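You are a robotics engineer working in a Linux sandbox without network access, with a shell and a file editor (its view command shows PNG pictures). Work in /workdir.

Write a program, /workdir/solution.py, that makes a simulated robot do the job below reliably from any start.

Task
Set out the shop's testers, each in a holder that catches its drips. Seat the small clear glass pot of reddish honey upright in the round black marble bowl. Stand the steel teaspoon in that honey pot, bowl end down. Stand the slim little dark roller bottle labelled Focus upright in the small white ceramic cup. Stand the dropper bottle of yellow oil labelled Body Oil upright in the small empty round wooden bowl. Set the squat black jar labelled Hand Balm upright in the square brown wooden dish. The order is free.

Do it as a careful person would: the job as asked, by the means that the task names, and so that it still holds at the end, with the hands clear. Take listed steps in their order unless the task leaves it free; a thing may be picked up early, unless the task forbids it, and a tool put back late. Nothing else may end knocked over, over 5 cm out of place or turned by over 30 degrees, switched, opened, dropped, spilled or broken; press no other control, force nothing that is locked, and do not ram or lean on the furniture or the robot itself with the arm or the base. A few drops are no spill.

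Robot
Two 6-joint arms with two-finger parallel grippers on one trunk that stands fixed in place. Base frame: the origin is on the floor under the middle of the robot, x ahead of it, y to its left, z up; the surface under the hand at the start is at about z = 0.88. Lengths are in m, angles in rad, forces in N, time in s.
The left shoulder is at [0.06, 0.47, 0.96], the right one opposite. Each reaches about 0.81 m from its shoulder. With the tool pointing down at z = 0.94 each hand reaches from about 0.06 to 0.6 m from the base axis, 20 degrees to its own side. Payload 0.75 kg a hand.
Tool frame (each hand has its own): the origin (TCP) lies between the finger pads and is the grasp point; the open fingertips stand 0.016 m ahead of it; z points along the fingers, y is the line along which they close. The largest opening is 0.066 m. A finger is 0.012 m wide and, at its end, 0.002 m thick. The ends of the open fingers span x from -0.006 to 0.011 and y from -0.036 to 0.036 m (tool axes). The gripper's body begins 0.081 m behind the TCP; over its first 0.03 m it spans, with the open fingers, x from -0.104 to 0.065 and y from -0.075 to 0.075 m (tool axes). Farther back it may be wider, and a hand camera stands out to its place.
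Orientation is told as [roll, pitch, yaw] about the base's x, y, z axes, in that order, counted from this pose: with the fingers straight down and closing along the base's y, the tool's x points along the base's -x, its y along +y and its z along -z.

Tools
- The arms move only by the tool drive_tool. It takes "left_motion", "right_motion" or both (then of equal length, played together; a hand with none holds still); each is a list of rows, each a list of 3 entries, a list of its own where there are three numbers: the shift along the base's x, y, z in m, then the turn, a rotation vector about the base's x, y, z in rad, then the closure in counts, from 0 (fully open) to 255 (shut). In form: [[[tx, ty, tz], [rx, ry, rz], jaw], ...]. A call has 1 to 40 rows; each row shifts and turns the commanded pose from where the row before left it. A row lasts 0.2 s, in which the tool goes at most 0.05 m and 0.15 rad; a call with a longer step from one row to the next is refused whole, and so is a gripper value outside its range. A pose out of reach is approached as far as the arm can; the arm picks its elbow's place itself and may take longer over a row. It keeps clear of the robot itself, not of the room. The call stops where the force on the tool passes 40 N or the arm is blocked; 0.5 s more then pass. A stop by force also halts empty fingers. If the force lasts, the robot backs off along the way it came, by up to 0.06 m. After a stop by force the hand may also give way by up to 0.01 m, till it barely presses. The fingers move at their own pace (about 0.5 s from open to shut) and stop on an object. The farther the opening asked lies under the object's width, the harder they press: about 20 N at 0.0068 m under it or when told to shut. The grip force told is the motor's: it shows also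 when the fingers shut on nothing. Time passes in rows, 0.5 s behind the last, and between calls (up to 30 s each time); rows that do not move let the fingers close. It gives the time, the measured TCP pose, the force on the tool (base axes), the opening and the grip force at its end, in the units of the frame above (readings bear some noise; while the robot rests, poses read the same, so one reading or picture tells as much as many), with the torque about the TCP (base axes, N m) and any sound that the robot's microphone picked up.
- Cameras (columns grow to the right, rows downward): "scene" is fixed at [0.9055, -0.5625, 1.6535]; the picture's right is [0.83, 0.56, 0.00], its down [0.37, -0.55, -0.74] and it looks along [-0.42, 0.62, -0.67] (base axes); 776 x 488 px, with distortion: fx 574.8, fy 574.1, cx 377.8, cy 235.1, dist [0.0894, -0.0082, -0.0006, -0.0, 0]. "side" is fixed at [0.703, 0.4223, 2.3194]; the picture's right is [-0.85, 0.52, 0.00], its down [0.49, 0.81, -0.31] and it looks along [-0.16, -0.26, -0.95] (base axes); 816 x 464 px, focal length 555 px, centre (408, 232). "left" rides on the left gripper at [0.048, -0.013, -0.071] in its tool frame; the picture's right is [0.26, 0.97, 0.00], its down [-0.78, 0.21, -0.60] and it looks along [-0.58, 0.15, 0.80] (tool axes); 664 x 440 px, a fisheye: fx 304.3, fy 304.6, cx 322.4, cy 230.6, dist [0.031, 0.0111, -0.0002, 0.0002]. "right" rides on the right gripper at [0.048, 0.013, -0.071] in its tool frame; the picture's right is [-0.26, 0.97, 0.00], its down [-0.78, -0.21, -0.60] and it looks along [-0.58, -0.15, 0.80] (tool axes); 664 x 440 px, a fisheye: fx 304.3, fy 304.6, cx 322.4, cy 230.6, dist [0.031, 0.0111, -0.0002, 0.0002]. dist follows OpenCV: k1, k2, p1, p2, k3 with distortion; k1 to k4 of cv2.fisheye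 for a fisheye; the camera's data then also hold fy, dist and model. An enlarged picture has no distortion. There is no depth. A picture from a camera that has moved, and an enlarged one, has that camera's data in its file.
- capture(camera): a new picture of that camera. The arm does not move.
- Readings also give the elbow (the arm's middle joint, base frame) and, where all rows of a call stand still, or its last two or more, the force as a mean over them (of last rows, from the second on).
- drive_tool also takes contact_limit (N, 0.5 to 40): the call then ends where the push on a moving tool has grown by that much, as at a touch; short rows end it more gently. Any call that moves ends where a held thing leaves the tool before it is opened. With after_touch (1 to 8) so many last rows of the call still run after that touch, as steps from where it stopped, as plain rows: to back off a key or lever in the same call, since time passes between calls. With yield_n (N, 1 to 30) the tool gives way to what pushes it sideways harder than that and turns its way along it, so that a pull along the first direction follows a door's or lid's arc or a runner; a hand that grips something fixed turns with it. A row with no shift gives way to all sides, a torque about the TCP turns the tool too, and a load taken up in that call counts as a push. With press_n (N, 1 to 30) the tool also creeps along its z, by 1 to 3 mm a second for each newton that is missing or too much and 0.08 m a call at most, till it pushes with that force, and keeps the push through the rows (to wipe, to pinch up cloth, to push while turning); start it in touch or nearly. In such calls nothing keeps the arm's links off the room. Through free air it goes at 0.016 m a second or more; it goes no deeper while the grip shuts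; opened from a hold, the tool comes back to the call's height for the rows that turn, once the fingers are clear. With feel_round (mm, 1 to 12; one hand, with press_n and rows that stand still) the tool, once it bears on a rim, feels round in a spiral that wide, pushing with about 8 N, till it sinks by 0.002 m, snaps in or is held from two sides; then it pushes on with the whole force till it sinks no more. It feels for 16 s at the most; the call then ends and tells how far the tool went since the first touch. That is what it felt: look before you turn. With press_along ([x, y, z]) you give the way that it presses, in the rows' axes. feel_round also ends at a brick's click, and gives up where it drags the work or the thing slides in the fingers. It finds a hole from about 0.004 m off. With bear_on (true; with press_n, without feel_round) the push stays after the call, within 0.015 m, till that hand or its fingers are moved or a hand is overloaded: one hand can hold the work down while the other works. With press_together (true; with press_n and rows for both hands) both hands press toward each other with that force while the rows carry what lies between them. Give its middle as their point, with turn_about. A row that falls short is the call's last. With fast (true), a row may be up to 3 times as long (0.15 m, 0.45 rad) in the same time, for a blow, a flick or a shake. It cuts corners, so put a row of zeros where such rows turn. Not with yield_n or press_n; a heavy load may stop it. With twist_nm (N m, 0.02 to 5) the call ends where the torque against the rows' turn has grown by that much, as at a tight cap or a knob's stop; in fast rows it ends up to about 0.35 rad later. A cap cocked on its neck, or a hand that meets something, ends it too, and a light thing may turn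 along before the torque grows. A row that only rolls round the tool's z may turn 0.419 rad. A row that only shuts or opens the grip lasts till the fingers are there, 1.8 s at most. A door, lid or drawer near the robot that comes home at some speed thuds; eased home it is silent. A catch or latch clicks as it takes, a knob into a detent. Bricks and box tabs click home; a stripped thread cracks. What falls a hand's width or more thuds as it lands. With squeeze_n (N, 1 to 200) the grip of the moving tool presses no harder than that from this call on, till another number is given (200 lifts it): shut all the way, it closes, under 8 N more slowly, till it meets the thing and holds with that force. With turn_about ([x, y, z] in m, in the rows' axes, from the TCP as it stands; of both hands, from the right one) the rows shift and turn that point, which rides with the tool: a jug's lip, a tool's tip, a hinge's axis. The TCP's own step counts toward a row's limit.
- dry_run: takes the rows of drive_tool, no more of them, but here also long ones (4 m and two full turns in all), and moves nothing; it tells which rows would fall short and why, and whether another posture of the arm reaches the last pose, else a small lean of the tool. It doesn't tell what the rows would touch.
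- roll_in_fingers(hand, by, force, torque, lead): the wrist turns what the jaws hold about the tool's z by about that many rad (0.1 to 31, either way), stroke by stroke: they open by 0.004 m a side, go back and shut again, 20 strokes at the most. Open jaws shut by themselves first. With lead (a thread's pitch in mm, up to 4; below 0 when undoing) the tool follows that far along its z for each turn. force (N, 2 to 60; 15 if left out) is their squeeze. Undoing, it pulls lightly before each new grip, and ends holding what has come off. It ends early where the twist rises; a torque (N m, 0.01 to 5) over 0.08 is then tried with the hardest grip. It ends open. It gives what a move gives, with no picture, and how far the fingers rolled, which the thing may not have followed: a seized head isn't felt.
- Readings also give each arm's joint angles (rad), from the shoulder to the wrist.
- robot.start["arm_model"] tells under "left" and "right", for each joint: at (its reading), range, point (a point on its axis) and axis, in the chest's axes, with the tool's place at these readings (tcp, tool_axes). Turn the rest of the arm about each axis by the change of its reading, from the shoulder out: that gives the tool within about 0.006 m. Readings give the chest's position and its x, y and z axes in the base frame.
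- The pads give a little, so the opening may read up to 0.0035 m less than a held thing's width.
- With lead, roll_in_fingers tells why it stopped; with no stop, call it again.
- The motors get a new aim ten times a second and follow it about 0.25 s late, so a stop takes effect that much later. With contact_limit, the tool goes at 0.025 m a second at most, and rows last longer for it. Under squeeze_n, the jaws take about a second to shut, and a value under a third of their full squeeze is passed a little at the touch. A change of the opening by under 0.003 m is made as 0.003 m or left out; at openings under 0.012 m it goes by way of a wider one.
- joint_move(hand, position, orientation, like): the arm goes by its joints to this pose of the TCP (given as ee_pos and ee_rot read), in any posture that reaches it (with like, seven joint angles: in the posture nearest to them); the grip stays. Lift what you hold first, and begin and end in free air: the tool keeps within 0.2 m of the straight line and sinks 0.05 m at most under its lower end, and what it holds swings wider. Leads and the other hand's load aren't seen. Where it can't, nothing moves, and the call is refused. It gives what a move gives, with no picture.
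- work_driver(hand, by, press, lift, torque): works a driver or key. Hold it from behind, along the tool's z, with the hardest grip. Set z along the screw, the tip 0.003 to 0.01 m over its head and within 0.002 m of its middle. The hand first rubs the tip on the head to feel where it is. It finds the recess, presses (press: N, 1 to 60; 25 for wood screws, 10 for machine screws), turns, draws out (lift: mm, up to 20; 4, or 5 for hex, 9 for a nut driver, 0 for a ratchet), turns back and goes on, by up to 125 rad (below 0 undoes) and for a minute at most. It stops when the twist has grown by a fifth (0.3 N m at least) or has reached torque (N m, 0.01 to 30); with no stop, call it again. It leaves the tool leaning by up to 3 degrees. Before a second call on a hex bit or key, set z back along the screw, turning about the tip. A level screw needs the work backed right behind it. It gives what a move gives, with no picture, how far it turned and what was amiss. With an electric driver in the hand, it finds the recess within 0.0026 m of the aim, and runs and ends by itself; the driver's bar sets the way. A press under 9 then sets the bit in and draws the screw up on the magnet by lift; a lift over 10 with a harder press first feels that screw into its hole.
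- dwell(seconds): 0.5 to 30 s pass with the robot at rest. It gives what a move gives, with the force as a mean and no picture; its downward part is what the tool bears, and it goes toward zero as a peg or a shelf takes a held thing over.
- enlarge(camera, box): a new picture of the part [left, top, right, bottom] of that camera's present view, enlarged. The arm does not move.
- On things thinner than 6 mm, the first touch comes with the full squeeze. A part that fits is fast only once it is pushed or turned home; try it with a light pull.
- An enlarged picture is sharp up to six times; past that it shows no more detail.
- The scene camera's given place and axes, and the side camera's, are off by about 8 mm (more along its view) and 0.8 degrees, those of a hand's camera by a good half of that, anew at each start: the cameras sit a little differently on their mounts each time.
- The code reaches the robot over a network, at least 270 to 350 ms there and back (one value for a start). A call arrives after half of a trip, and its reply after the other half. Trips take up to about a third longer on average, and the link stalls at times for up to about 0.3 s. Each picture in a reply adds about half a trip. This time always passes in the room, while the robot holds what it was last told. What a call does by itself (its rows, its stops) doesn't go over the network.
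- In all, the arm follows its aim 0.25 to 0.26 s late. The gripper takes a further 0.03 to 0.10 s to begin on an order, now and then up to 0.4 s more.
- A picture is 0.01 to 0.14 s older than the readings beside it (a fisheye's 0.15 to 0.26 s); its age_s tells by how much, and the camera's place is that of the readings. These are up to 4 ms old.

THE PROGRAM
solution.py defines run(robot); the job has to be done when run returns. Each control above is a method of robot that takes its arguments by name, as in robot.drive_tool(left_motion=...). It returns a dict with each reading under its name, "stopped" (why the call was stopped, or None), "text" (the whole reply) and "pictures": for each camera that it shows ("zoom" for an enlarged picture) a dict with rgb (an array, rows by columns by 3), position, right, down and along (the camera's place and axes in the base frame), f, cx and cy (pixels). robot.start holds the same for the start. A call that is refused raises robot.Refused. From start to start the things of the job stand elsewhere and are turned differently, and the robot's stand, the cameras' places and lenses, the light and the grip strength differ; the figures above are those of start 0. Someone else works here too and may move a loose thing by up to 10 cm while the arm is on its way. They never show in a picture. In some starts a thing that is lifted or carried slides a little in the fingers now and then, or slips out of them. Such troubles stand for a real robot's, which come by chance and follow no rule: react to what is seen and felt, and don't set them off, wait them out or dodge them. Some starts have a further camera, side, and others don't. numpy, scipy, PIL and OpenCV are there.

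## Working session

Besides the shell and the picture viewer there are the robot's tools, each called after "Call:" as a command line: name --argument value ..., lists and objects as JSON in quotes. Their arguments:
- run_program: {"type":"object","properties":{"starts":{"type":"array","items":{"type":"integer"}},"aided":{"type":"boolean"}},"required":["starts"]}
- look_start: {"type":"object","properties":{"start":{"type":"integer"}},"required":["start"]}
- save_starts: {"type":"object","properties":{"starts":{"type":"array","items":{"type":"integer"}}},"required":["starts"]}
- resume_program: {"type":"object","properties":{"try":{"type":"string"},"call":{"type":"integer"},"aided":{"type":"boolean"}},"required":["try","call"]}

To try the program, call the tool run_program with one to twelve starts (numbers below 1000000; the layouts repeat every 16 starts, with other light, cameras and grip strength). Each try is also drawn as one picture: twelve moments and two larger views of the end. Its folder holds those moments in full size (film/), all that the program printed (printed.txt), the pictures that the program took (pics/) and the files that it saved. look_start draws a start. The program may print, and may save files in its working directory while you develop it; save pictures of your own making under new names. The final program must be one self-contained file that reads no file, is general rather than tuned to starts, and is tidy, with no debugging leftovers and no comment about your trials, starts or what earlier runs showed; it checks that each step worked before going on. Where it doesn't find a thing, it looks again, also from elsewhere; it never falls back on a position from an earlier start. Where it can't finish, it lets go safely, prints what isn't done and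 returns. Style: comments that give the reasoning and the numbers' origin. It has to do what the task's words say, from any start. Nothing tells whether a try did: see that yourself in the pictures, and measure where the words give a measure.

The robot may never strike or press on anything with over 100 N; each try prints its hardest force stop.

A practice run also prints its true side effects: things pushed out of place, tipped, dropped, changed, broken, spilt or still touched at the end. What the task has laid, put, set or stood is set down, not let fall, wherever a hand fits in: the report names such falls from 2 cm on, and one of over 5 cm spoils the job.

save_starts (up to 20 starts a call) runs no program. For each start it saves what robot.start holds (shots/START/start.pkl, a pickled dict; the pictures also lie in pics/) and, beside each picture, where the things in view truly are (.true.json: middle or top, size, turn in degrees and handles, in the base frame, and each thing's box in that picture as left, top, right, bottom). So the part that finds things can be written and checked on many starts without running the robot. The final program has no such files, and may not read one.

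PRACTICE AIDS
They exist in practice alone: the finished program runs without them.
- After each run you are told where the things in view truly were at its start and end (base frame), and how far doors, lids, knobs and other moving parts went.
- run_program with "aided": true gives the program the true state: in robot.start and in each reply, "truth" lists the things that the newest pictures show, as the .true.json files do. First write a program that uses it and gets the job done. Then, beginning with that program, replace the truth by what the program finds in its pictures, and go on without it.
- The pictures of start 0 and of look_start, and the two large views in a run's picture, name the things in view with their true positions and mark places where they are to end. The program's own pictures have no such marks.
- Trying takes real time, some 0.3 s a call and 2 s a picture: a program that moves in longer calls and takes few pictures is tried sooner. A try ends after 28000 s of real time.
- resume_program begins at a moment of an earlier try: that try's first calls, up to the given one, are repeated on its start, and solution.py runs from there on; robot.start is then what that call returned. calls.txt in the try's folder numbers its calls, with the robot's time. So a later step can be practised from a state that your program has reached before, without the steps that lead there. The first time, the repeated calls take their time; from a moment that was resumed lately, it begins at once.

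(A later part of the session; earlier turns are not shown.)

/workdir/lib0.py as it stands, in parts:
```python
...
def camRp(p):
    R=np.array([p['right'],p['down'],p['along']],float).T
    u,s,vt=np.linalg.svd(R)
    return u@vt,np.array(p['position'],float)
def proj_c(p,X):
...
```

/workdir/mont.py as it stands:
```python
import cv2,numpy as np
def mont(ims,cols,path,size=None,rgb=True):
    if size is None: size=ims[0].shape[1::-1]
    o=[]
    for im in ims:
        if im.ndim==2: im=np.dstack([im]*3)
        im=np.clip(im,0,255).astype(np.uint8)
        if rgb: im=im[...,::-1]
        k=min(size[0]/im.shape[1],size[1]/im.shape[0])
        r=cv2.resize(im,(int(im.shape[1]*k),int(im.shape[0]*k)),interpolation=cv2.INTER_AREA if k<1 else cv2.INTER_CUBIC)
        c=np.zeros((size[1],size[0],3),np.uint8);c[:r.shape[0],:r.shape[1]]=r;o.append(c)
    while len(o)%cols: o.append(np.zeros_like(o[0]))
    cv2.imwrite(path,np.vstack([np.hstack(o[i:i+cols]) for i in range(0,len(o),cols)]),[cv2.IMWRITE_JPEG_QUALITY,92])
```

View /workdir/v/a.jpg

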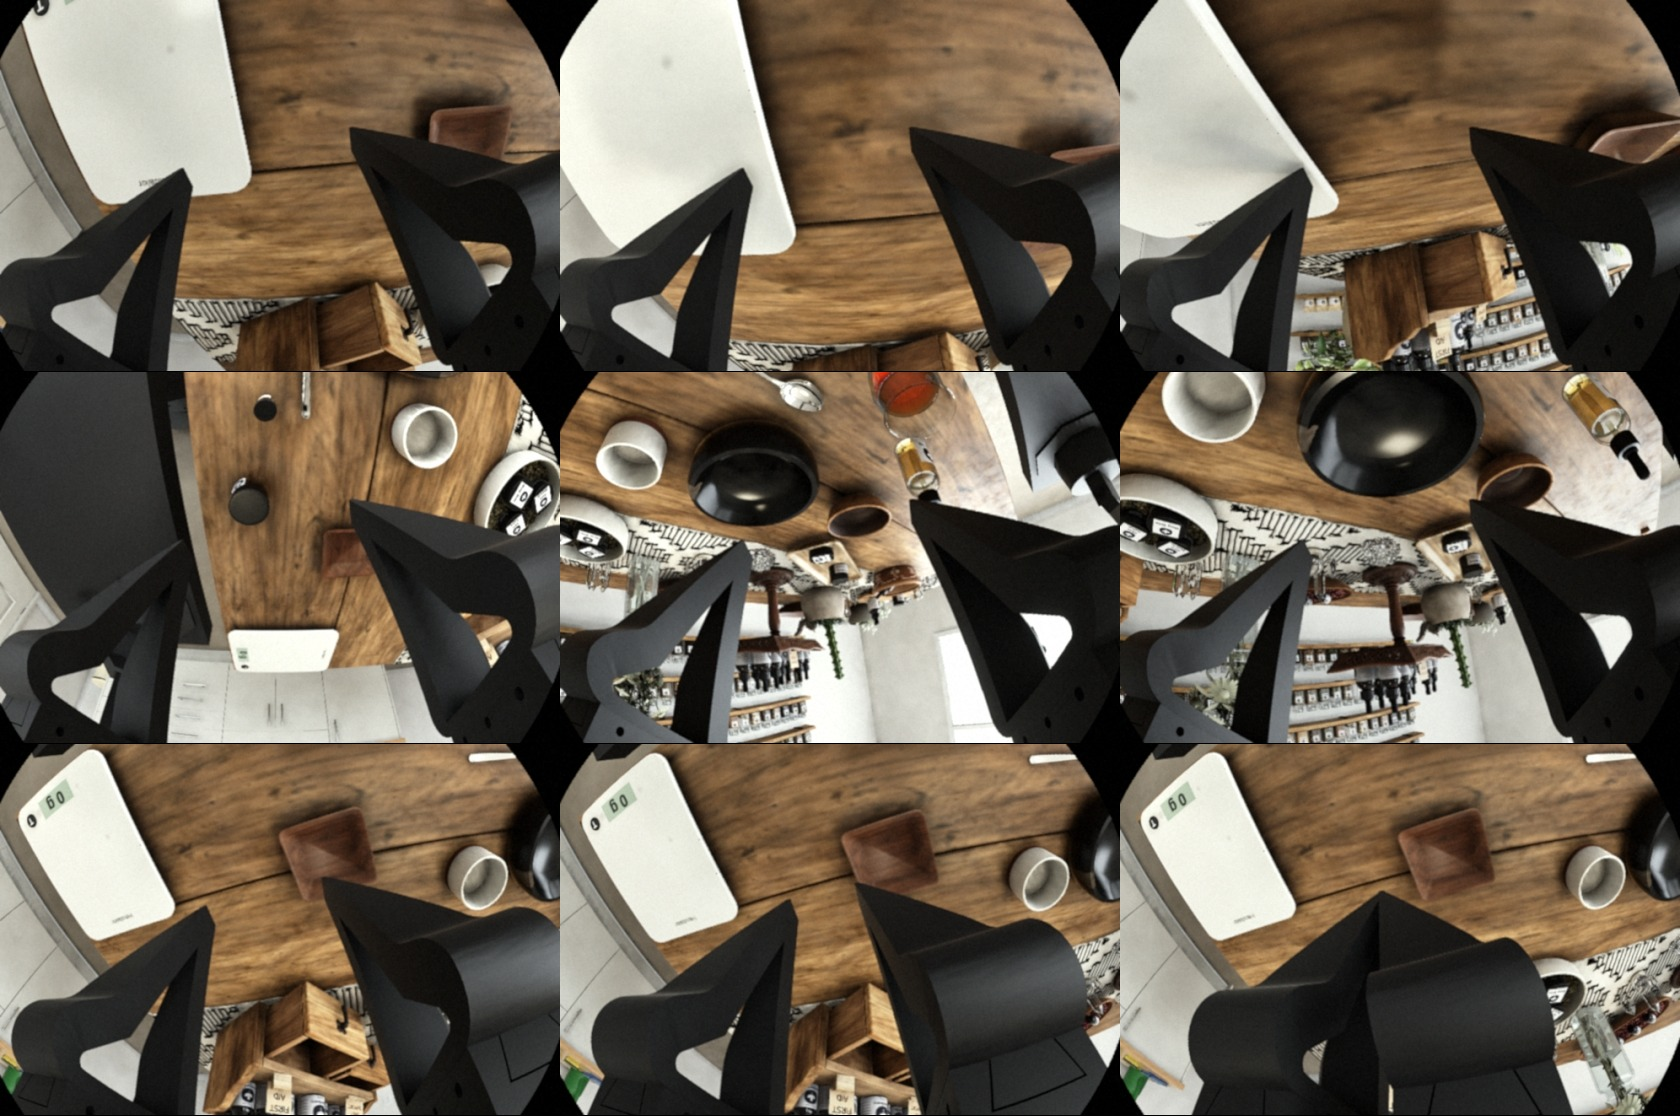

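View /workdir/v/b.jpg

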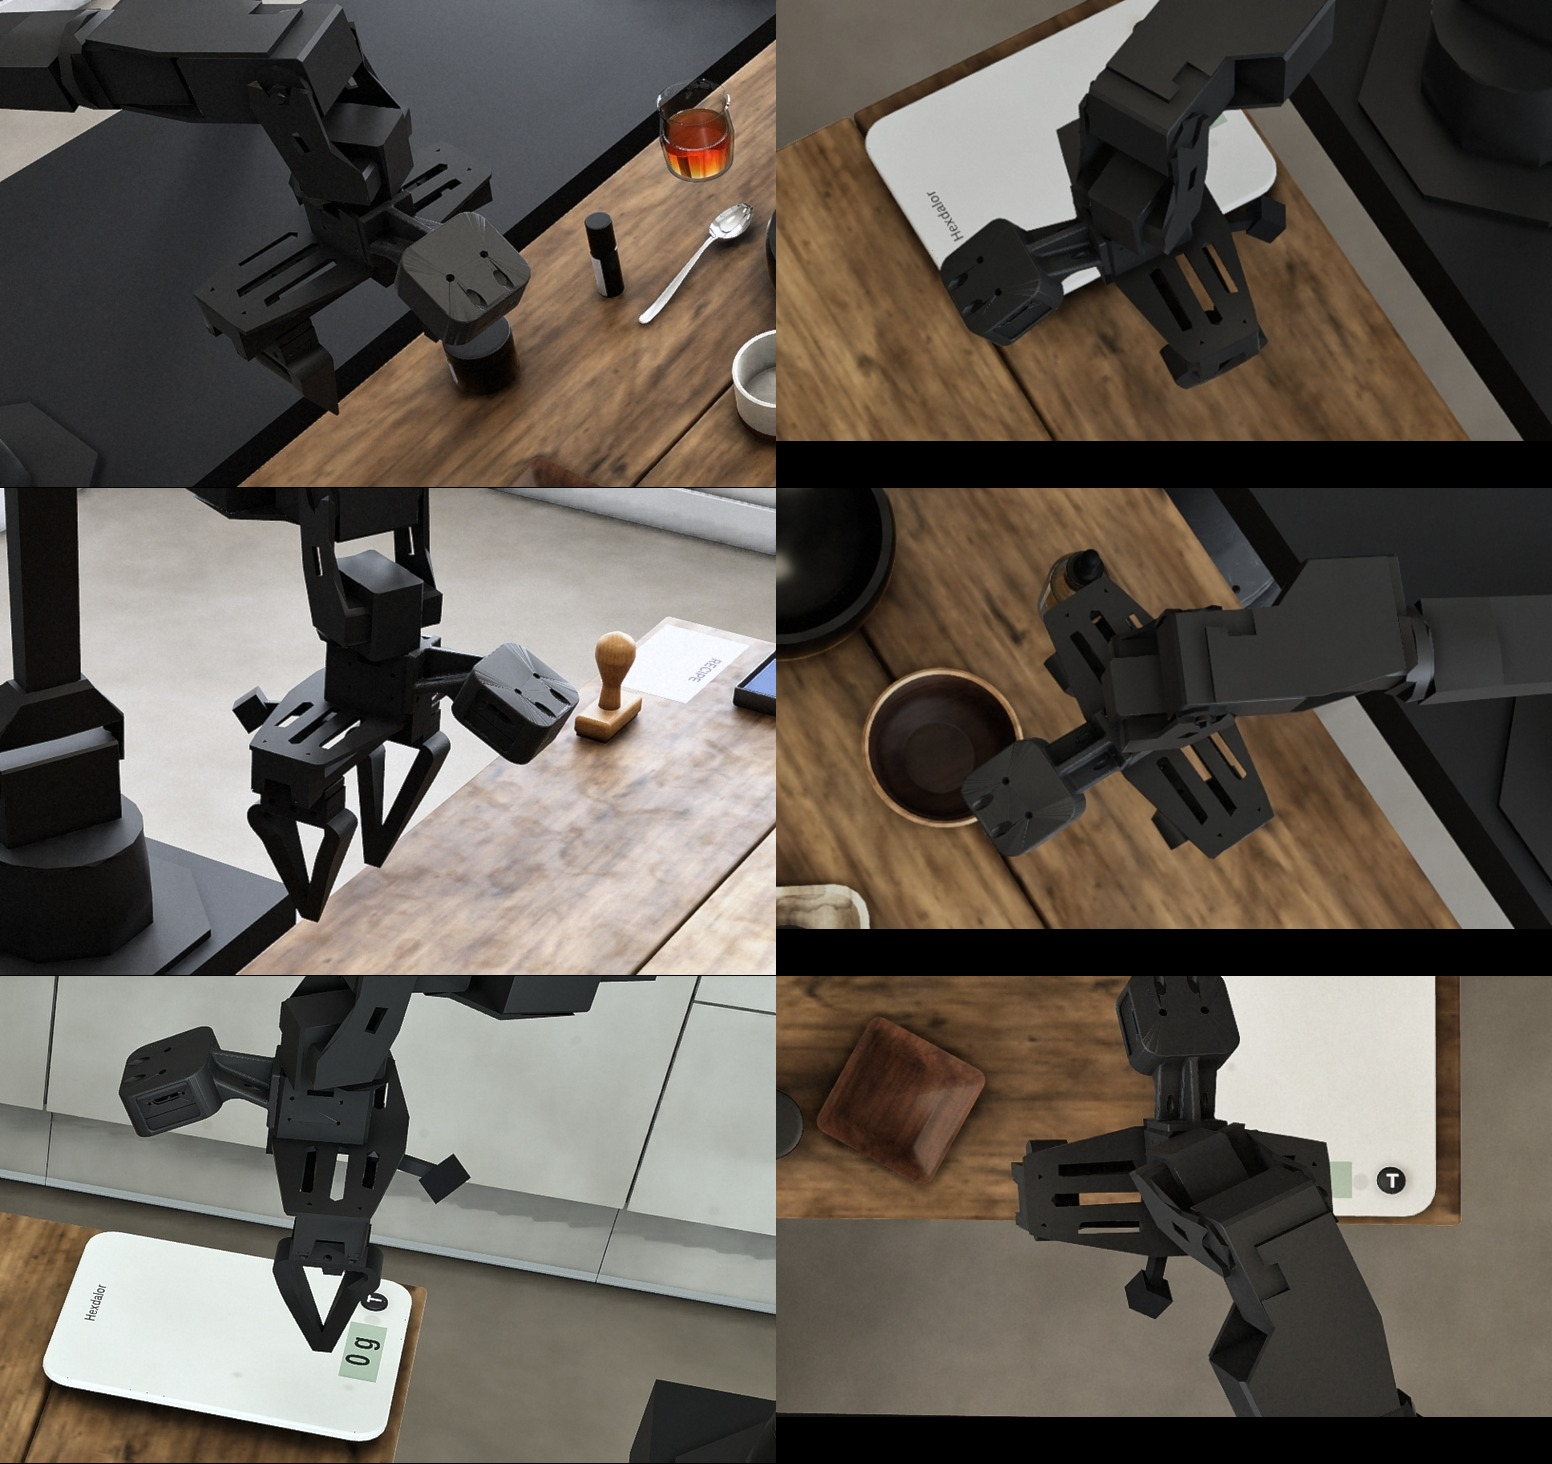

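```bash
cd /workdir; cat >> lib0.py <<'E'
ZT=0.88
def rectify(p,R,c,x0,x1,y0,y1,res,img=None,z=ZT):
    xs=np.arange(x0,x1,res);ys=np.arange(y0,y1,res)
    X=np.stack(list(np.meshgrid(xs,ys,indexing='ij'))+[np.full((len(xs),len(ys)),z)],-1)
    Xc=(X-c)@R
    u=proj_c(p,Xc).astype(np.float32)
    u[Xc[...,2]<0.25*np.linalg.norm(Xc,axis=-1)]=-10
    img=p['rgb'] if img is None else img
    return cv2.remap(img,u[...,0],u[...,1],cv2.INTER_LINEAR)
E
python3 -c "
from lib0 import *
from mont import *
st,log=pickle.load(open('runs/003_start0/log.pkl','rb'))
L=[l for l in log if l['tag']=='wide']+[l for l in log if l['tag']=='tile'][:1]+[[l for l in log if l['cam']=='right'][i] for i in (5,6,13)]
o=[]
for l in L:
    p=l['pic'];R,c=camRp(p);o.append(rectify(p,R,c,0.2,0.65,-0.45,0.35,0.001)); print(p['f'],p['rgb'].shape)
mont(o,2,'v/a.jpg')
"
```

```text
921.7 (487, 776, 3)
1384.6 (464, 816, 3)
1431.0 (487, 776, 3)
304.3 (440, 664, 3)
304.3 (440, 664, 3)
304.3 (440, 664, 3)
```

View /workdir/v/a.jpg

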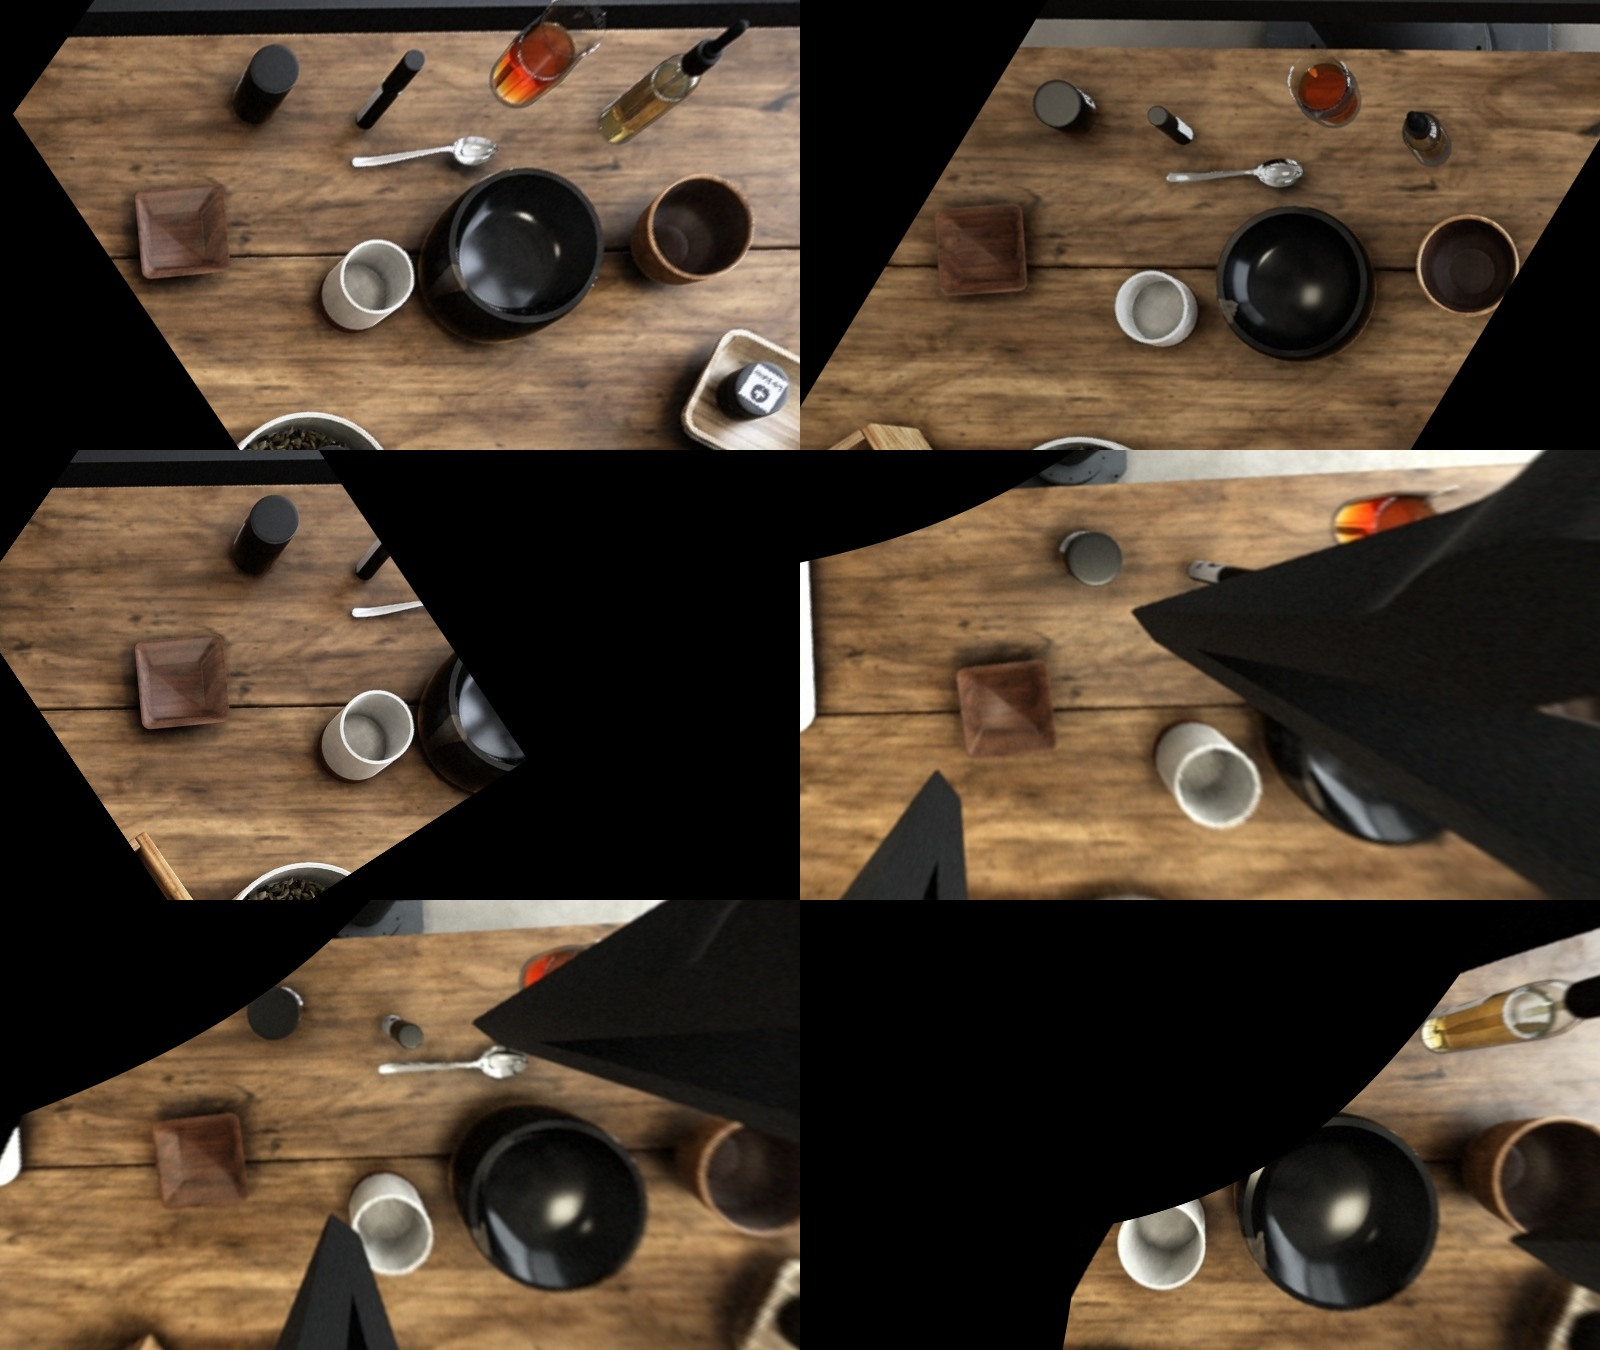

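```bash
cd /workdir; cat > tex.py <<'E'
from lib0 import *
RES=0.001
X0,X1,Y0,Y1=0.15,0.80,-0.62,0.62
def woodmask(rgb):
    f=cv2.GaussianBlur(rgb.astype(np.float32),(0,0),1.0)+4
    l=np.log(f); rg=l[...,0]-l[...,1]; gb=l[...,1]-l[...,2]
    m=(rg>0.05)&(rg<0.55)&(gb>0.04)&(gb<0.8)&(rg<1.6*gb+0.03)&(f[...,0]>40)
    return m
def grain(p,R,c,box=(X0,X1,Y0,Y1),maxang=72):
    m=woodmask(p['rgb']).astype(np.uint8)
    m=cv2.morphologyEx(m,cv2.MORPH_CLOSE,np.ones((3,3),np.uint8))
    m=cv2.erode(m,np.ones((5,5),np.uint8),borderValue=0)
    g=np.log(p['rgb'][...,:2].astype(np.float32).mean(-1)+8)
    g=cv2.GaussianBlur(g,(0,0),0.7)
    o=rectify(p,R,c,*box,RES,img=np.dstack([g,m.astype(np.float32)]))
    g=o[...,0];m=(o[...,1]>0.99)
    xs=np.arange(box[0],box[1],RES)[:,None]-c[0];ys=np.arange(box[2],box[3],RES)[None]-c[1]
    m&=np.hypot(xs,ys)<np.tan(np.radians(maxang))*(c[2]-ZT)
    m=m.astype(np.float32)
    B=lambda a,s: cv2.GaussianBlur(a*m,(0,0),s)/(cv2.GaussianBlur(m,(0,0),s)+1e-4)
    d=(B(g,1.0)-B(g,3.5))*m
    d=d/np.sqrt(B(d*d,5)+0.008**2)*m
    return d.astype(np.float32),m
def match(A,mA,B,mB,half,search,step):
    """patches of A looked for in B"""
    out=[]
    cov=cv2.blur(mA,(2*half+1,2*half+1)); covB=cv2.blur(mB,(2*half+1,2*half+1))
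    Bp=cv2.copyMakeBorder(B,search,search,search,search,cv2.BORDER_CONSTANT,value=0)
    for i in range(half,A.shape[0]-half,step):
        for j in range(half,A.shape[1]-half,step):
            if cov[i,j]<0.7 or covB[i,j]<0.3: continue
            t=A[i-half:i+half+1,j-half:j+half+1]
            S=cv2.matchTemplate(Bp[i-half:i+half+1+2*search,j-half:j+half+1+2*search],t,cv2.TM_CCORR)/((t*t).sum()+1e-6)
            a,b=np.unravel_index(S.argmax(),S.shape)
            if a in(0,2*search) or b in(0,2*search): continue
            s=S[a,b]
            da=0.5*(S[a-1,b]-S[a+1,b])/(S[a-1,b]-2*s+S[a+1,b]-1e-9); db=0.5*(S[a,b-1]-S[a,b+1])/(S[a,b-1]-2*s+S[a,b+1]-1e-9)
            out.append([i,j,i+a-search+da,j+b-search+db,s])
    return np.array(out).reshape(-1,5)
def W(ij): return np.c_[X0+ij[:,0]*RES,Y0+ij[:,1]*RES,np.full(len(ij),ZT)]
def hit(R,c,d):
    v=d@R.T; return c+v*((ZT-c[2])/v[:,2])[:,None]
def localise(p,R,c,M,mM,verbose=False):
    R0,c0=R.copy(),c.copy()
    for it,(half,search,step,tol) in enumerate([(18,50,20,0.005),(16,10,16,0.002),(12,4,12,0.001)]):
        A,mA=grain(p,R,c)
        m=match(A,mA,M,mM,half,search,step); m=m[m[:,4]>0.3]
        if len(m)<6: return None
        P=W(m[:,:2]);Q=W(m[:,2:4]);d=(P-c)@R;d/=np.linalg.norm(d,axis=1)[:,None]
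        if it==0:
            q=Q-c;q/=np.linalg.norm(q,axis=1)[:,None];v=d@R.T
            best=None;rng=np.random.default_rng(0)
            for k in range(300):
                i=rng.choice(len(m),2,replace=False)
                r,_=Rot.align_vectors(q[i],v[i])
                if r.magnitude()>0.2: continue
                inl=np.linalg.norm(r.apply(v)-q,axis=1)<0.02
                if best is None or inl.sum()>best[0].sum(): best=(inl,r)
            if best is None: return None
            inl,r=best;R=r.as_matrix()@R;d=d[inl];Q=Q[inl]
        def res(x):
            Rr=Rot.from_rotvec(x[:3]).as_matrix()@R;cc=c+x[3:]
            return np.r_[((hit(Rr,cc,d)-Q)[:,:2]/[tol/2,tol]).ravel(),(cc-c0)/0.02]
        r=least_squares(res,np.zeros(6),loss='cauchy',x_scale=[1,1,1,.2,.2,.2])
        R=Rot.from_rotvec(r.x[:3]).as_matrix()@R;c=c+r.x[3:]
        e=np.linalg.norm((hit(R,c,d)-Q),axis=1);inl=e<tol
        if verbose: print(len(m),inl.sum(),np.median(e).round(5),end=' | ')
    return R,c,d[inl],Q[inl]
if __name__=='__main__':
    import sys,time
    from mont import mont
    np.set_printoptions(suppress=True,linewidth=200)
    run=sys.argv[1]
    st,log=pickle.load(open(f'runs/{run}/log.pkl','rb'))
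    num=0;den=0
    for l in log:
        if l['cam']=='scene' and l['tag'] in('full','wide','tile'):
            R,c=camRp(l['pic']);A,m=grain(l['pic'],R,c);w={'full':0.05,'wide':0.3,'tile':1}[l['tag']]
            num=num+A*m*w;den=den+m*w
    M=(num/(den+1e-6)).astype(np.float32);mM=(den>0).astype(np.float32)
    mont([M*50+128*mM],1,'v/a.jpg')
    out=[]
    for l in log:
        if l['cam'] in('left','right') or (l['cam']=='side' and l['tag']=='wide'):
            R,c=camRp(l['pic']);t=time.time();r=localise(l['pic'],R,c,M,mM,False)
            if r is None: print('fail');continue
            print(l['cam'],c.round(2),len(r[2]),np.degrees(Rot.from_matrix(r[0]@R.T).as_rotvec()).round(2),((r[1]-c)*1000).round(1),round(time.time()-t,2))
            out.append(({k:v for k,v in l.items() if k!='pic'},{k:v for k,v in l['pic'].items() if k!='rgb'},r))
    pickle.dump((st,out),open(f'runs/{run}/loc.pkl','wb'))
E
python3 tex.py 003_start0
```

```text
side [0.7  0.42 2.32] 902 [-0.03  0.81  1.32] [-4.6 -7.8 -0.9] 0.77
right [ 0.28 -0.42  1.17] 396 [-2.4   0.93 -1.57] [ -3.2 -11.1   1.2] 0.56
right [ 0.35 -0.42  1.07] 176 [-2.3   1.12 -0.91] [ -2.5 -10.2   0.8] 0.43
right [ 0.35 -0.42  1.  ] 121 [-2.03  1.1  -0.36] [ -2.1 -11.    0.5] 0.39
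right [ 0.32 -0.42  0.95] 82 [-0.41  1.34  0.44] [-1.9 -9.9 -1.1] 0.4
right [ 0.32 -0.42  1.08] 266 [-0.77  1.22 -0.64] [-2.3 -9.8 -1.4] 0.52
right [ 0.28 -0.27  1.2 ] 606 [-2.42 -0.22 -1.78] [ -6.7 -11.9   0.4] 0.69
right [ 0.29 -0.13  1.19] 626 [-2.34 -0.7  -2.07] [-10.2 -12.2   0.3] 0.74
right [ 0.28 -0.08  1.19] 666 [-2.41 -0.63 -2.12] [ -6.4 -11.1  -1.5] 0.77
right [ 0.33 -0.05  1.18] 563 [-2.35 -0.48 -2.01] [ -2.7 -15.   -2.2] 0.61
right [ 0.29 -0.13  1.2 ] 634 [-2.41 -0.71 -2.11] [-10.5 -12.    0.5] 0.78
right [ 0.35 -0.14  1.18] 517 [-2.3  -0.76 -1.93] [-11.4 -17.1   1.9] 0.66
right [ 0.28 -0.14  1.17] 533 [-1.76 -0.32 -1.71] [ -8.7 -13.5  -1. ] 0.72
right [ 0.28 -0.07  1.1 ] 276 [-1.41  0.31 -0.82] [-10.1 -13.2  -1.5] 0.6
right [ 0.39 -0.05  1.08] 248 [-1.36  0.45 -1.04] [-11.1 -10.8  -2.2] 0.53
right [ 0.42 -0.06  1.09] 374 [-0.83 -0.18 -1.84] [-8.4 -8.4 -0.6] 0.54
right [ 0.44 -0.22  1.1 ] 248 [-1.82  0.43 -1.36] [-7.8 -9.  -0.7] 0.5
right [ 0.4  -0.22  1.15] 543 [-2.46 -0.06 -1.72] [-8.4 -8.9  0. ] 0.63
right [ 0.41 -0.3   1.12] 385 [-2.67  0.31 -1.41] [-5.9 -8.1  0.5] 0.58
right [ 0.4  -0.31  1.23] 436 [-2.31  0.47 -2.24] [-7.  -7.3  0.6] 0.61
right [ 0.36 -0.27  1.23] 665 [-2.68 -0.28 -2.23] [-8.7 -8.4  1. ] 0.71
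right [ 0.31 -0.2   1.14] 536 [-3.28 -1.14 -1.16] [ -7.9 -10.9   1.8] 0.58
right [ 0.32 -0.18  1.14] 487 [-3.59  0.34 -0.44] [ -4.3 -11.4  -2.9] 0.58
right [ 0.3  -0.19  1.26] 689 [-3.26  0.01 -1.79] [-4.9 -9.8 -1.5] 0.73
right [ 0.35 -0.29  1.15] 381 [-2.62  0.34 -1.48] [-4.  -9.6 -0.2] 0.58
right [ 0.35 -0.29  1.15] 354 [-2.59  0.35 -1.49] [-3.8 -9.7 -0.1] 0.52
right [ 0.35 -0.29  1.15] 422 [-2.65  0.34 -1.51] [-3.9 -9.7 -0.1] 0.55
right [ 0.35 -0.29  1.15] 504 [-2.67  0.29 -1.53] [-4.  -9.6 -0.2] 0.57
left [0.28 0.42 1.17] 557 [-0.1  -1.47  2.57] [-25.1 -18.3   3.6] 0.69
left [0.35 0.42 1.07] 392 [-0.01 -1.47  2.66] [-24.6 -17.2   3.4] 0.59
left [0.35 0.41 1.  ] 343 [ 0.   -1.45  2.75] [-24.  -17.6   3.2] 0.53
left [0.32 0.42 0.95] 226 [-0.81 -1.45  2.81] [-24.8 -18.4   1.2] 0.43
left [0.32 0.42 1.09] 417 [-0.91 -1.34  2.69] [-25.4 -17.7   1.3] 0.63
left [0.28 0.27 1.2 ] 693 [-1.09 -1.11  2.58] [-22.7 -14.7   4.1] 0.81
left [0.29 0.13 1.19] 690 [-1.41 -0.8   2.62] [-19.2 -13.5   4.8] 0.77
left [0.28 0.08 1.19] 843 [-1.3  -0.41  2.48] [-20.6 -18.    6.2] 0.86
left [0.33 0.05 1.19] 731 [-1.71  0.02  2.54] [-15.2 -22.    7.8] 0.73
left [0.29 0.13 1.19] 714 [-1.38 -0.81  2.6 ] [-19.7 -13.2   4.8] 0.79
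left [0.35 0.14 1.19] 584 [-1.95 -0.7   2.59] [-12.4 -10.7   5.2] 0.67
left [0.28 0.14 1.17] 570 [-1.68 -0.42  2.71] [-20.1 -13.3   5. ] 0.71
left [0.28 0.07 1.1 ] 581 [-2.1   0.29  2.64] [-19.2 -12.9   4.6] 0.69
left [0.39 0.05 1.09] 575 [-1.97 -0.1   2.6 ] [-19.5 -11.    3.6] 0.67
left [0.42 0.06 1.09] 374 [-2.01 -0.35  2.19] [-21.7 -14.6   3. ] 0.55
left [0.44 0.22 1.1 ] 373 [-1.18 -0.97  2.65] [-22.5 -12.    3.3] 0.56
left [0.4  0.22 1.14] 636 [-1.03 -1.13  2.53] [-21.9 -12.3   3.8] 0.74
left [0.41 0.3  1.12] 488 [-0.6  -1.35  2.55] [-23.1 -14.1   3.8] 0.64
left [0.4  0.31 1.23] 637 [-0.62 -1.34  2.51] [-24.1 -13.5   3. ] 0.77
left [0.35 0.26 1.23] 774 [-0.71 -1.37  2.39] [-22.  -13.6   3.8] 0.87
left [0.31 0.2  1.14] 749 [-0.85 -1.43  2.29] [-19.9 -15.5   4.6] 0.72
left [0.32 0.18 1.13] 465 [-0.41 -0.43  2.65] [-18.4 -19.4   7.2] 0.59
left [0.3  0.19 1.26] 843 [-0.78 -0.56  2.57] [-21.  -16.7   5.9] 0.93
left [0.35 0.29 1.15] 531 [-0.58 -1.19  2.58] [-23.5 -18.3   4.2] 0.67
left [0.35 0.29 1.15] 515 [-0.5  -1.18  2.6 ] [-22.9 -18.    3.6] 0.67
left [0.35 0.29 1.15] 567 [-0.56 -1.17  2.62] [-23.2 -18.5   3.9] 0.72
left [0.35 0.29 1.15] 645 [-0.56 -1.18  2.63] [-23.2 -18.3   3.7] 0.71
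```

View /workdir/v/a.jpg

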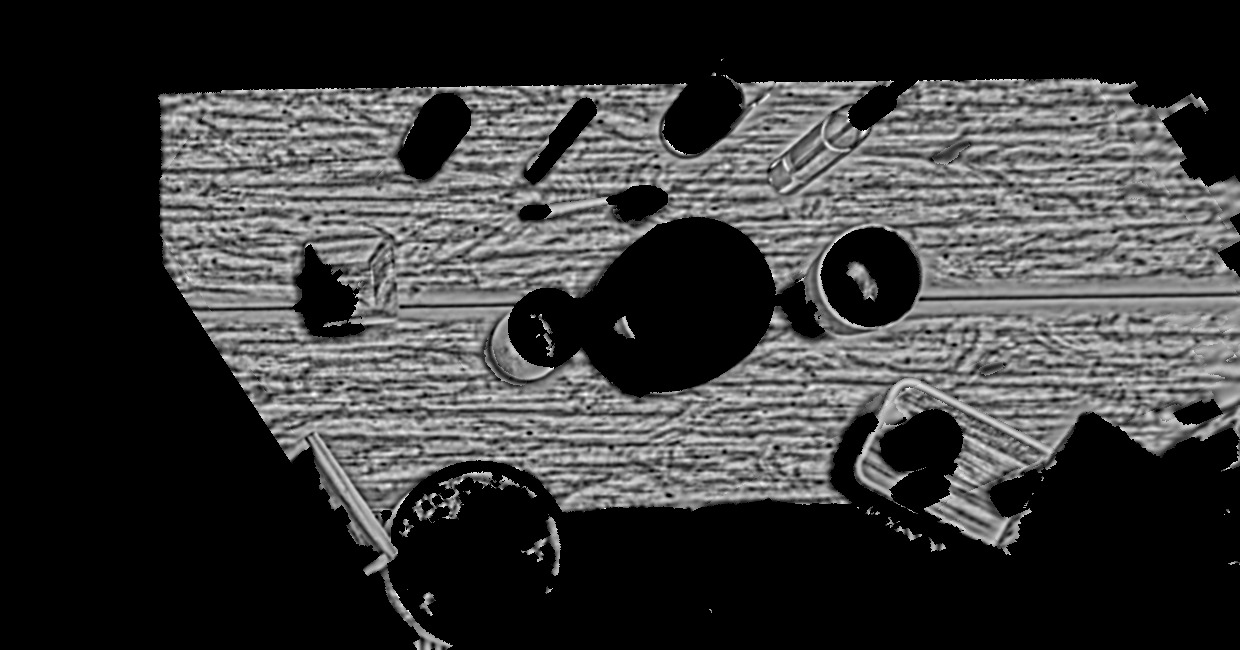

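```bash
cd /workdir; python3 tex.py 003_start1 | awk '{print $0}' | grep -c fail; cat > kin0.py <<'E'
from lib0 import *
from tex import hit
import sys
np.set_printoptions(suppress=True,linewidth=200,precision=2)
R0=np.diag([-1.,1,-1])
J=[0,1,3,4,5,6]
def rv(w): return Rot.from_rotvec(w).as_matrix()
def fk(am,q,ch):
    R=np.eye(3);t=np.zeros(3);P=[];A=[]
    for i in J:
        a=np.array(am['axis'][i]);a=a/np.linalg.norm(a);p=np.array(am['point'][i])+ch
        P.append(R@p+t);A.append(R@a)
        r=rv(a*(q[i]-am['at'][i]));t=R@(p-r@p)+t;R=R@r
    return R@(np.array(am['tcp'])+ch)+t,R@np.array(am['tool_axes']).T,np.array(P),np.array(A)
def load(run):
    st,out=pickle.load(open(f'runs/{run}/loc.pkl','rb'))
    Rs,cs=camRp(st['pictures']['scene']);D=[]
    for l,p,(R,c,d,Q) in out:
        if l['cam']=='side': continue
        h=l['cam'];rd=l['after'];q=np.array(rd[h+'_joint angles'])
        tcp,Rt,P,A=fk(st['arm_model'][h],q,np.array([0,0,0.96]))
        Rr,cr=camRp(p)
        D.append(dict(h=h,q=q,P=P,A=A,tcp=tcp,Rt=Rt,Rr=Rr,cr=cr,R=R,c=c,d=d[::4],Q=Q[::4],ds=(Q[::4]-cs)@Rs,rd=rd,rd0=l['read']))
    return st,Rs,cs,D
if __name__=='__main__':
  for run in sys.argv[1:]:
    st,Rs,cs,D=load(run)
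    print('fk err',np.abs([o['tcp']-o['rd'][o['h']+'_ee_pos'] for o in D]).max(0)*1000)
    def tau(o):
        # gravity torque shapes
        P,A=o['P'],o['A'];g=np.array([0,0,-1.])
        pts=[(1,0.8,(P[1]+P[2])/2),(2,0.6,(P[2]+P[4])/2),(4,0.8,P[4]+(o['tcp']-P[4])*0.4)]
        return np.array([sum(m*9.8*np.cross(x-P[j],g)@A[j] for k,m,x in pts if k>=j) for j in range(6)])
    for o in D: o['tau']=tau(o)
    def pose(o,x):
        dq=x[6:12]+x[12:18]*o['tau']
        w=dq@o['A'];t=dq@np.cross(o['A'],o['cr']-o['P'])
        return rv(w)@o['Rr']@rv(x[:3]),o['cr']+t+o['Rt']@x[3:6]
    sig=np.r_[[0.006]*3,[0.004]*3,[0.03]*6,[0.02]*6]
    def res(x):
        S=rv(x[:3])@Rs;c=cs+x[3:6];out=[x[:3]/0.01,x[3:6]/0.008,x[6:24]/sig,x[24:]/sig]
        for o in D:
            R,cc=pose(o,x[6:24] if o['h']=='left' else x[24:])
            out.append((hit(R,cc,o['d'])-hit(S,c,o['ds']))[:,:2].ravel()/0.002)
        return np.concatenate(out)
    r=least_squares(res,np.zeros(42),x_scale=0.01);x=r.x
    print(run,'rms mm',np.sqrt(np.mean(r.fun[42:]**2))*2)
    print('scene',np.degrees(x[:3]),x[3:6]*1000)
    for y in (x[6:24],x[24:]): print('mount',np.degrees(y[:3]),y[3:6]*1000,'off',np.degrees(y[6:12]),'compl',np.degrees(y[12:18]))
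    S=rv(x[:3])@Rs;c=cs+x[3:6]
    E=[]
    for o in D:
        R,cc=pose(o,x[6:24] if o['h']=='left' else x[24:]);Q=hit(S,c,o['ds'])
        e=least_squares(lambda e:(hit(rv(e[:3])@R,cc+e[3:],o['d'])-Q)[:,:2].ravel(),np.zeros(6)).x
        E.append(np.r_[np.degrees(e[:3]),e[3:]*1000])
        if run==sys.argv[1] and o['h']=='right': print(o['h'],o['q'][J],E[-1])
    print(np.std(E,0))
E
python3 kin0.py 003_start0 003_start1
```

```text
0
fk err [0.78 0.55 0.75]
003_start0 rms mm 0.6927844934689573
scene [ 0.18  0.07 -1.74] [-2.25 -9.09 -1.85]
mount [-0.19  1.   -0.55] [ 6.41 -0.21 -4.83] off [ 0.46  0.92 -0.83  0.42 -1.24  0.48] compl [-0.   -0.09 -0.    0.02 -0.19  0.  ]
mount [-0.13 -0.15 -0.  ] [-0.14  2.75 -0.18] off [-0.18  0.55 -0.65 -1.9   1.62  2.69] compl [ 0.   -0.03  0.06 -0.23 -0.26  0.  ]
right [ 0.18 -0.28  1.72 -0.    1.7  -0.  ] [-0.18 -0.1  -0.   -0.98  1.06  0.59]
right [ 0.14 -0.04  1.81 -0.    1.37 -0.01] [-0.09 -0.03  0.01 -0.28  0.37  0.01]
right [ 0.14  0.04  1.97  0.    1.13 -0.  ] [ 0.01 -0.04  0.15  0.19 -0.36 -0.28]
right [ 0.14 -0.22  2.42  0.03  0.37 -0.02] [-0.02 -0.12  0.16  0.69 -0.   -0.96]
right [ 0.14 -0.4   2.11  0.01  0.84 -0.01] [-0.09 -0.12  0.03 -0.12  0.55 -0.45]
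right [ 0.69 -0.04  1.38 -0.01  1.77  0.01] [ 0.01 -0.02 -0.01 -0.05  0.1   0.05]
right [ 0.93  0.44  0.75  0.01  1.96 -0.  ] [-0.01  0.16 -0.04  0.86  0.13  0.63]
right [ 0.94  0.46  0.71 -0.01  1.98  0.99] [ 0.02  0.04 -0.05  0.17 -0.01  0.14]
right [ 0.94  0.46  0.74 -0.01  1.97  2.2 ] [ 0.02 -0.03  0.03 -0.02 -0.25 -0.18]
right [0.93 0.47 0.66 0.03 2.04 0.01] [-0.01  0.15 -0.02  0.68  0.26  0.75]
right [ 0.93  0.47  0.73  0.01  1.97 -1.21] [-0.03  0.11  0.03  0.63 -0.03  0.58]
right [ 0.96  0.18  1.16 -0.04  1.52  0.02] [ 0.03  0.11  0.02  0.96 -0.5   0.36]
right [ 1.05  0.19  1.4  -0.01  0.92  0.01] [-0.02  0.12  0.04  0.86  0.19  0.81]
right [ 0.88  0.52  0.96  0.    1.07 -0.  ] [-0.04  0.08 -0.01  0.69  0.26 -0.13]
right [ 0.87  0.59  0.81 -0.35  1.25  0.63] [-0.01  0.15 -0.06  0.7   0.24  0.27]
right [0.55 0.39 1.11 0.   1.37 0.  ] [ 0.04  0.1   0.03  0.56 -0.49  0.05]
right [0.6  0.39 0.97 0.   1.75 0.  ] [-0.02  0.05 -0.    0.28  0.31  0.02]
right [0.42 0.27 1.26 0.   1.65 0.  ] [-0.11 -0.01 -0.02  0.1   0.87 -0.04]
right [0.41 0.32 0.77 0.   2.02 0.  ] [-0.01 -0.05 -0.03 -0.69  0.21  0.2 ]
right [ 0.57  0.36  0.74 -0.02  2.19 -0.01] [ 0.04 -0.09 -0.06 -0.53  0.15  0.34]
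right [ 0.79  0.35  1.16  0.    2.04 -0.01] [-0.01  0.07 -0.02  0.54 -0.02  0.15]
right [0.62 0.23 1.35 0.33 1.8  1.07] [-0.03 -0.01  0.03 -0.19  0.02 -0.21]
right [0.69 0.28 0.8  0.23 2.19 0.91] [-0.02  0.01 -0.01 -0.27 -0.05  0.29]
right [0.46 0.07 1.42 0.   1.65 0.46] [-0.09 -0.06  0.   -0.41  0.64  0.05]
right [ 0.46  0.07  1.42 -0.    1.65  0.46] [-0.1  -0.11  0.01 -0.59  0.76  0.  ]
right [0.46 0.07 1.42 0.   1.66 0.47] [-0.09 -0.03 -0.03 -0.2   0.44  0.25]
right [0.47 0.07 1.41 0.   1.66 0.47] [-0.12 -0.09 -0.04 -0.4   0.47 -0.09]
[0.08 0.18 0.06 0.97 0.65 0.63]
fk err [0.65 0.76 0.58]
003_start1 rms mm 0.5403705547947509
scene [-0.09  0.88 -0.71] [-0.94 -2.49  7.58]
mount [-0.08  0.34  0.01] [ 1.51  2.13 -2.51] off [ 0.67  0.41 -0.48 -0.   -0.92  0.17] compl [ 0.   -0.02 -0.03  0.01 -0.02  0.  ]
mount [-0.21  0.18 -0.34] [ 0.26 -1.18 -1.19] off [-0.46  0.23 -0.22 -0.68  1.88 -2.46] compl [-0.   -0.01  0.01 -0.41 -0.    0.  ]
[0.11 0.09 0.08 0.62 0.87 0.54]
```

```bash
cd /workdir; python3 -c "
from lib0 import *
from mont import *
st,log=pickle.load(open('runs/003_start1/log.pkl','rb'))
o=[]
for h in ('left','right'):
  L=[l for l in log if l['cam']==h and l['tag'].startswith('jaw')]
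  for l in (L[0],L[3]):
    im=l['pic']['rgb'].astype(float)/255
    o.append((im**0.55*255)[120:440,130:530])
mont(o,2,'v/a.jpg',(800,640))
"
```

```text
(no output)
```

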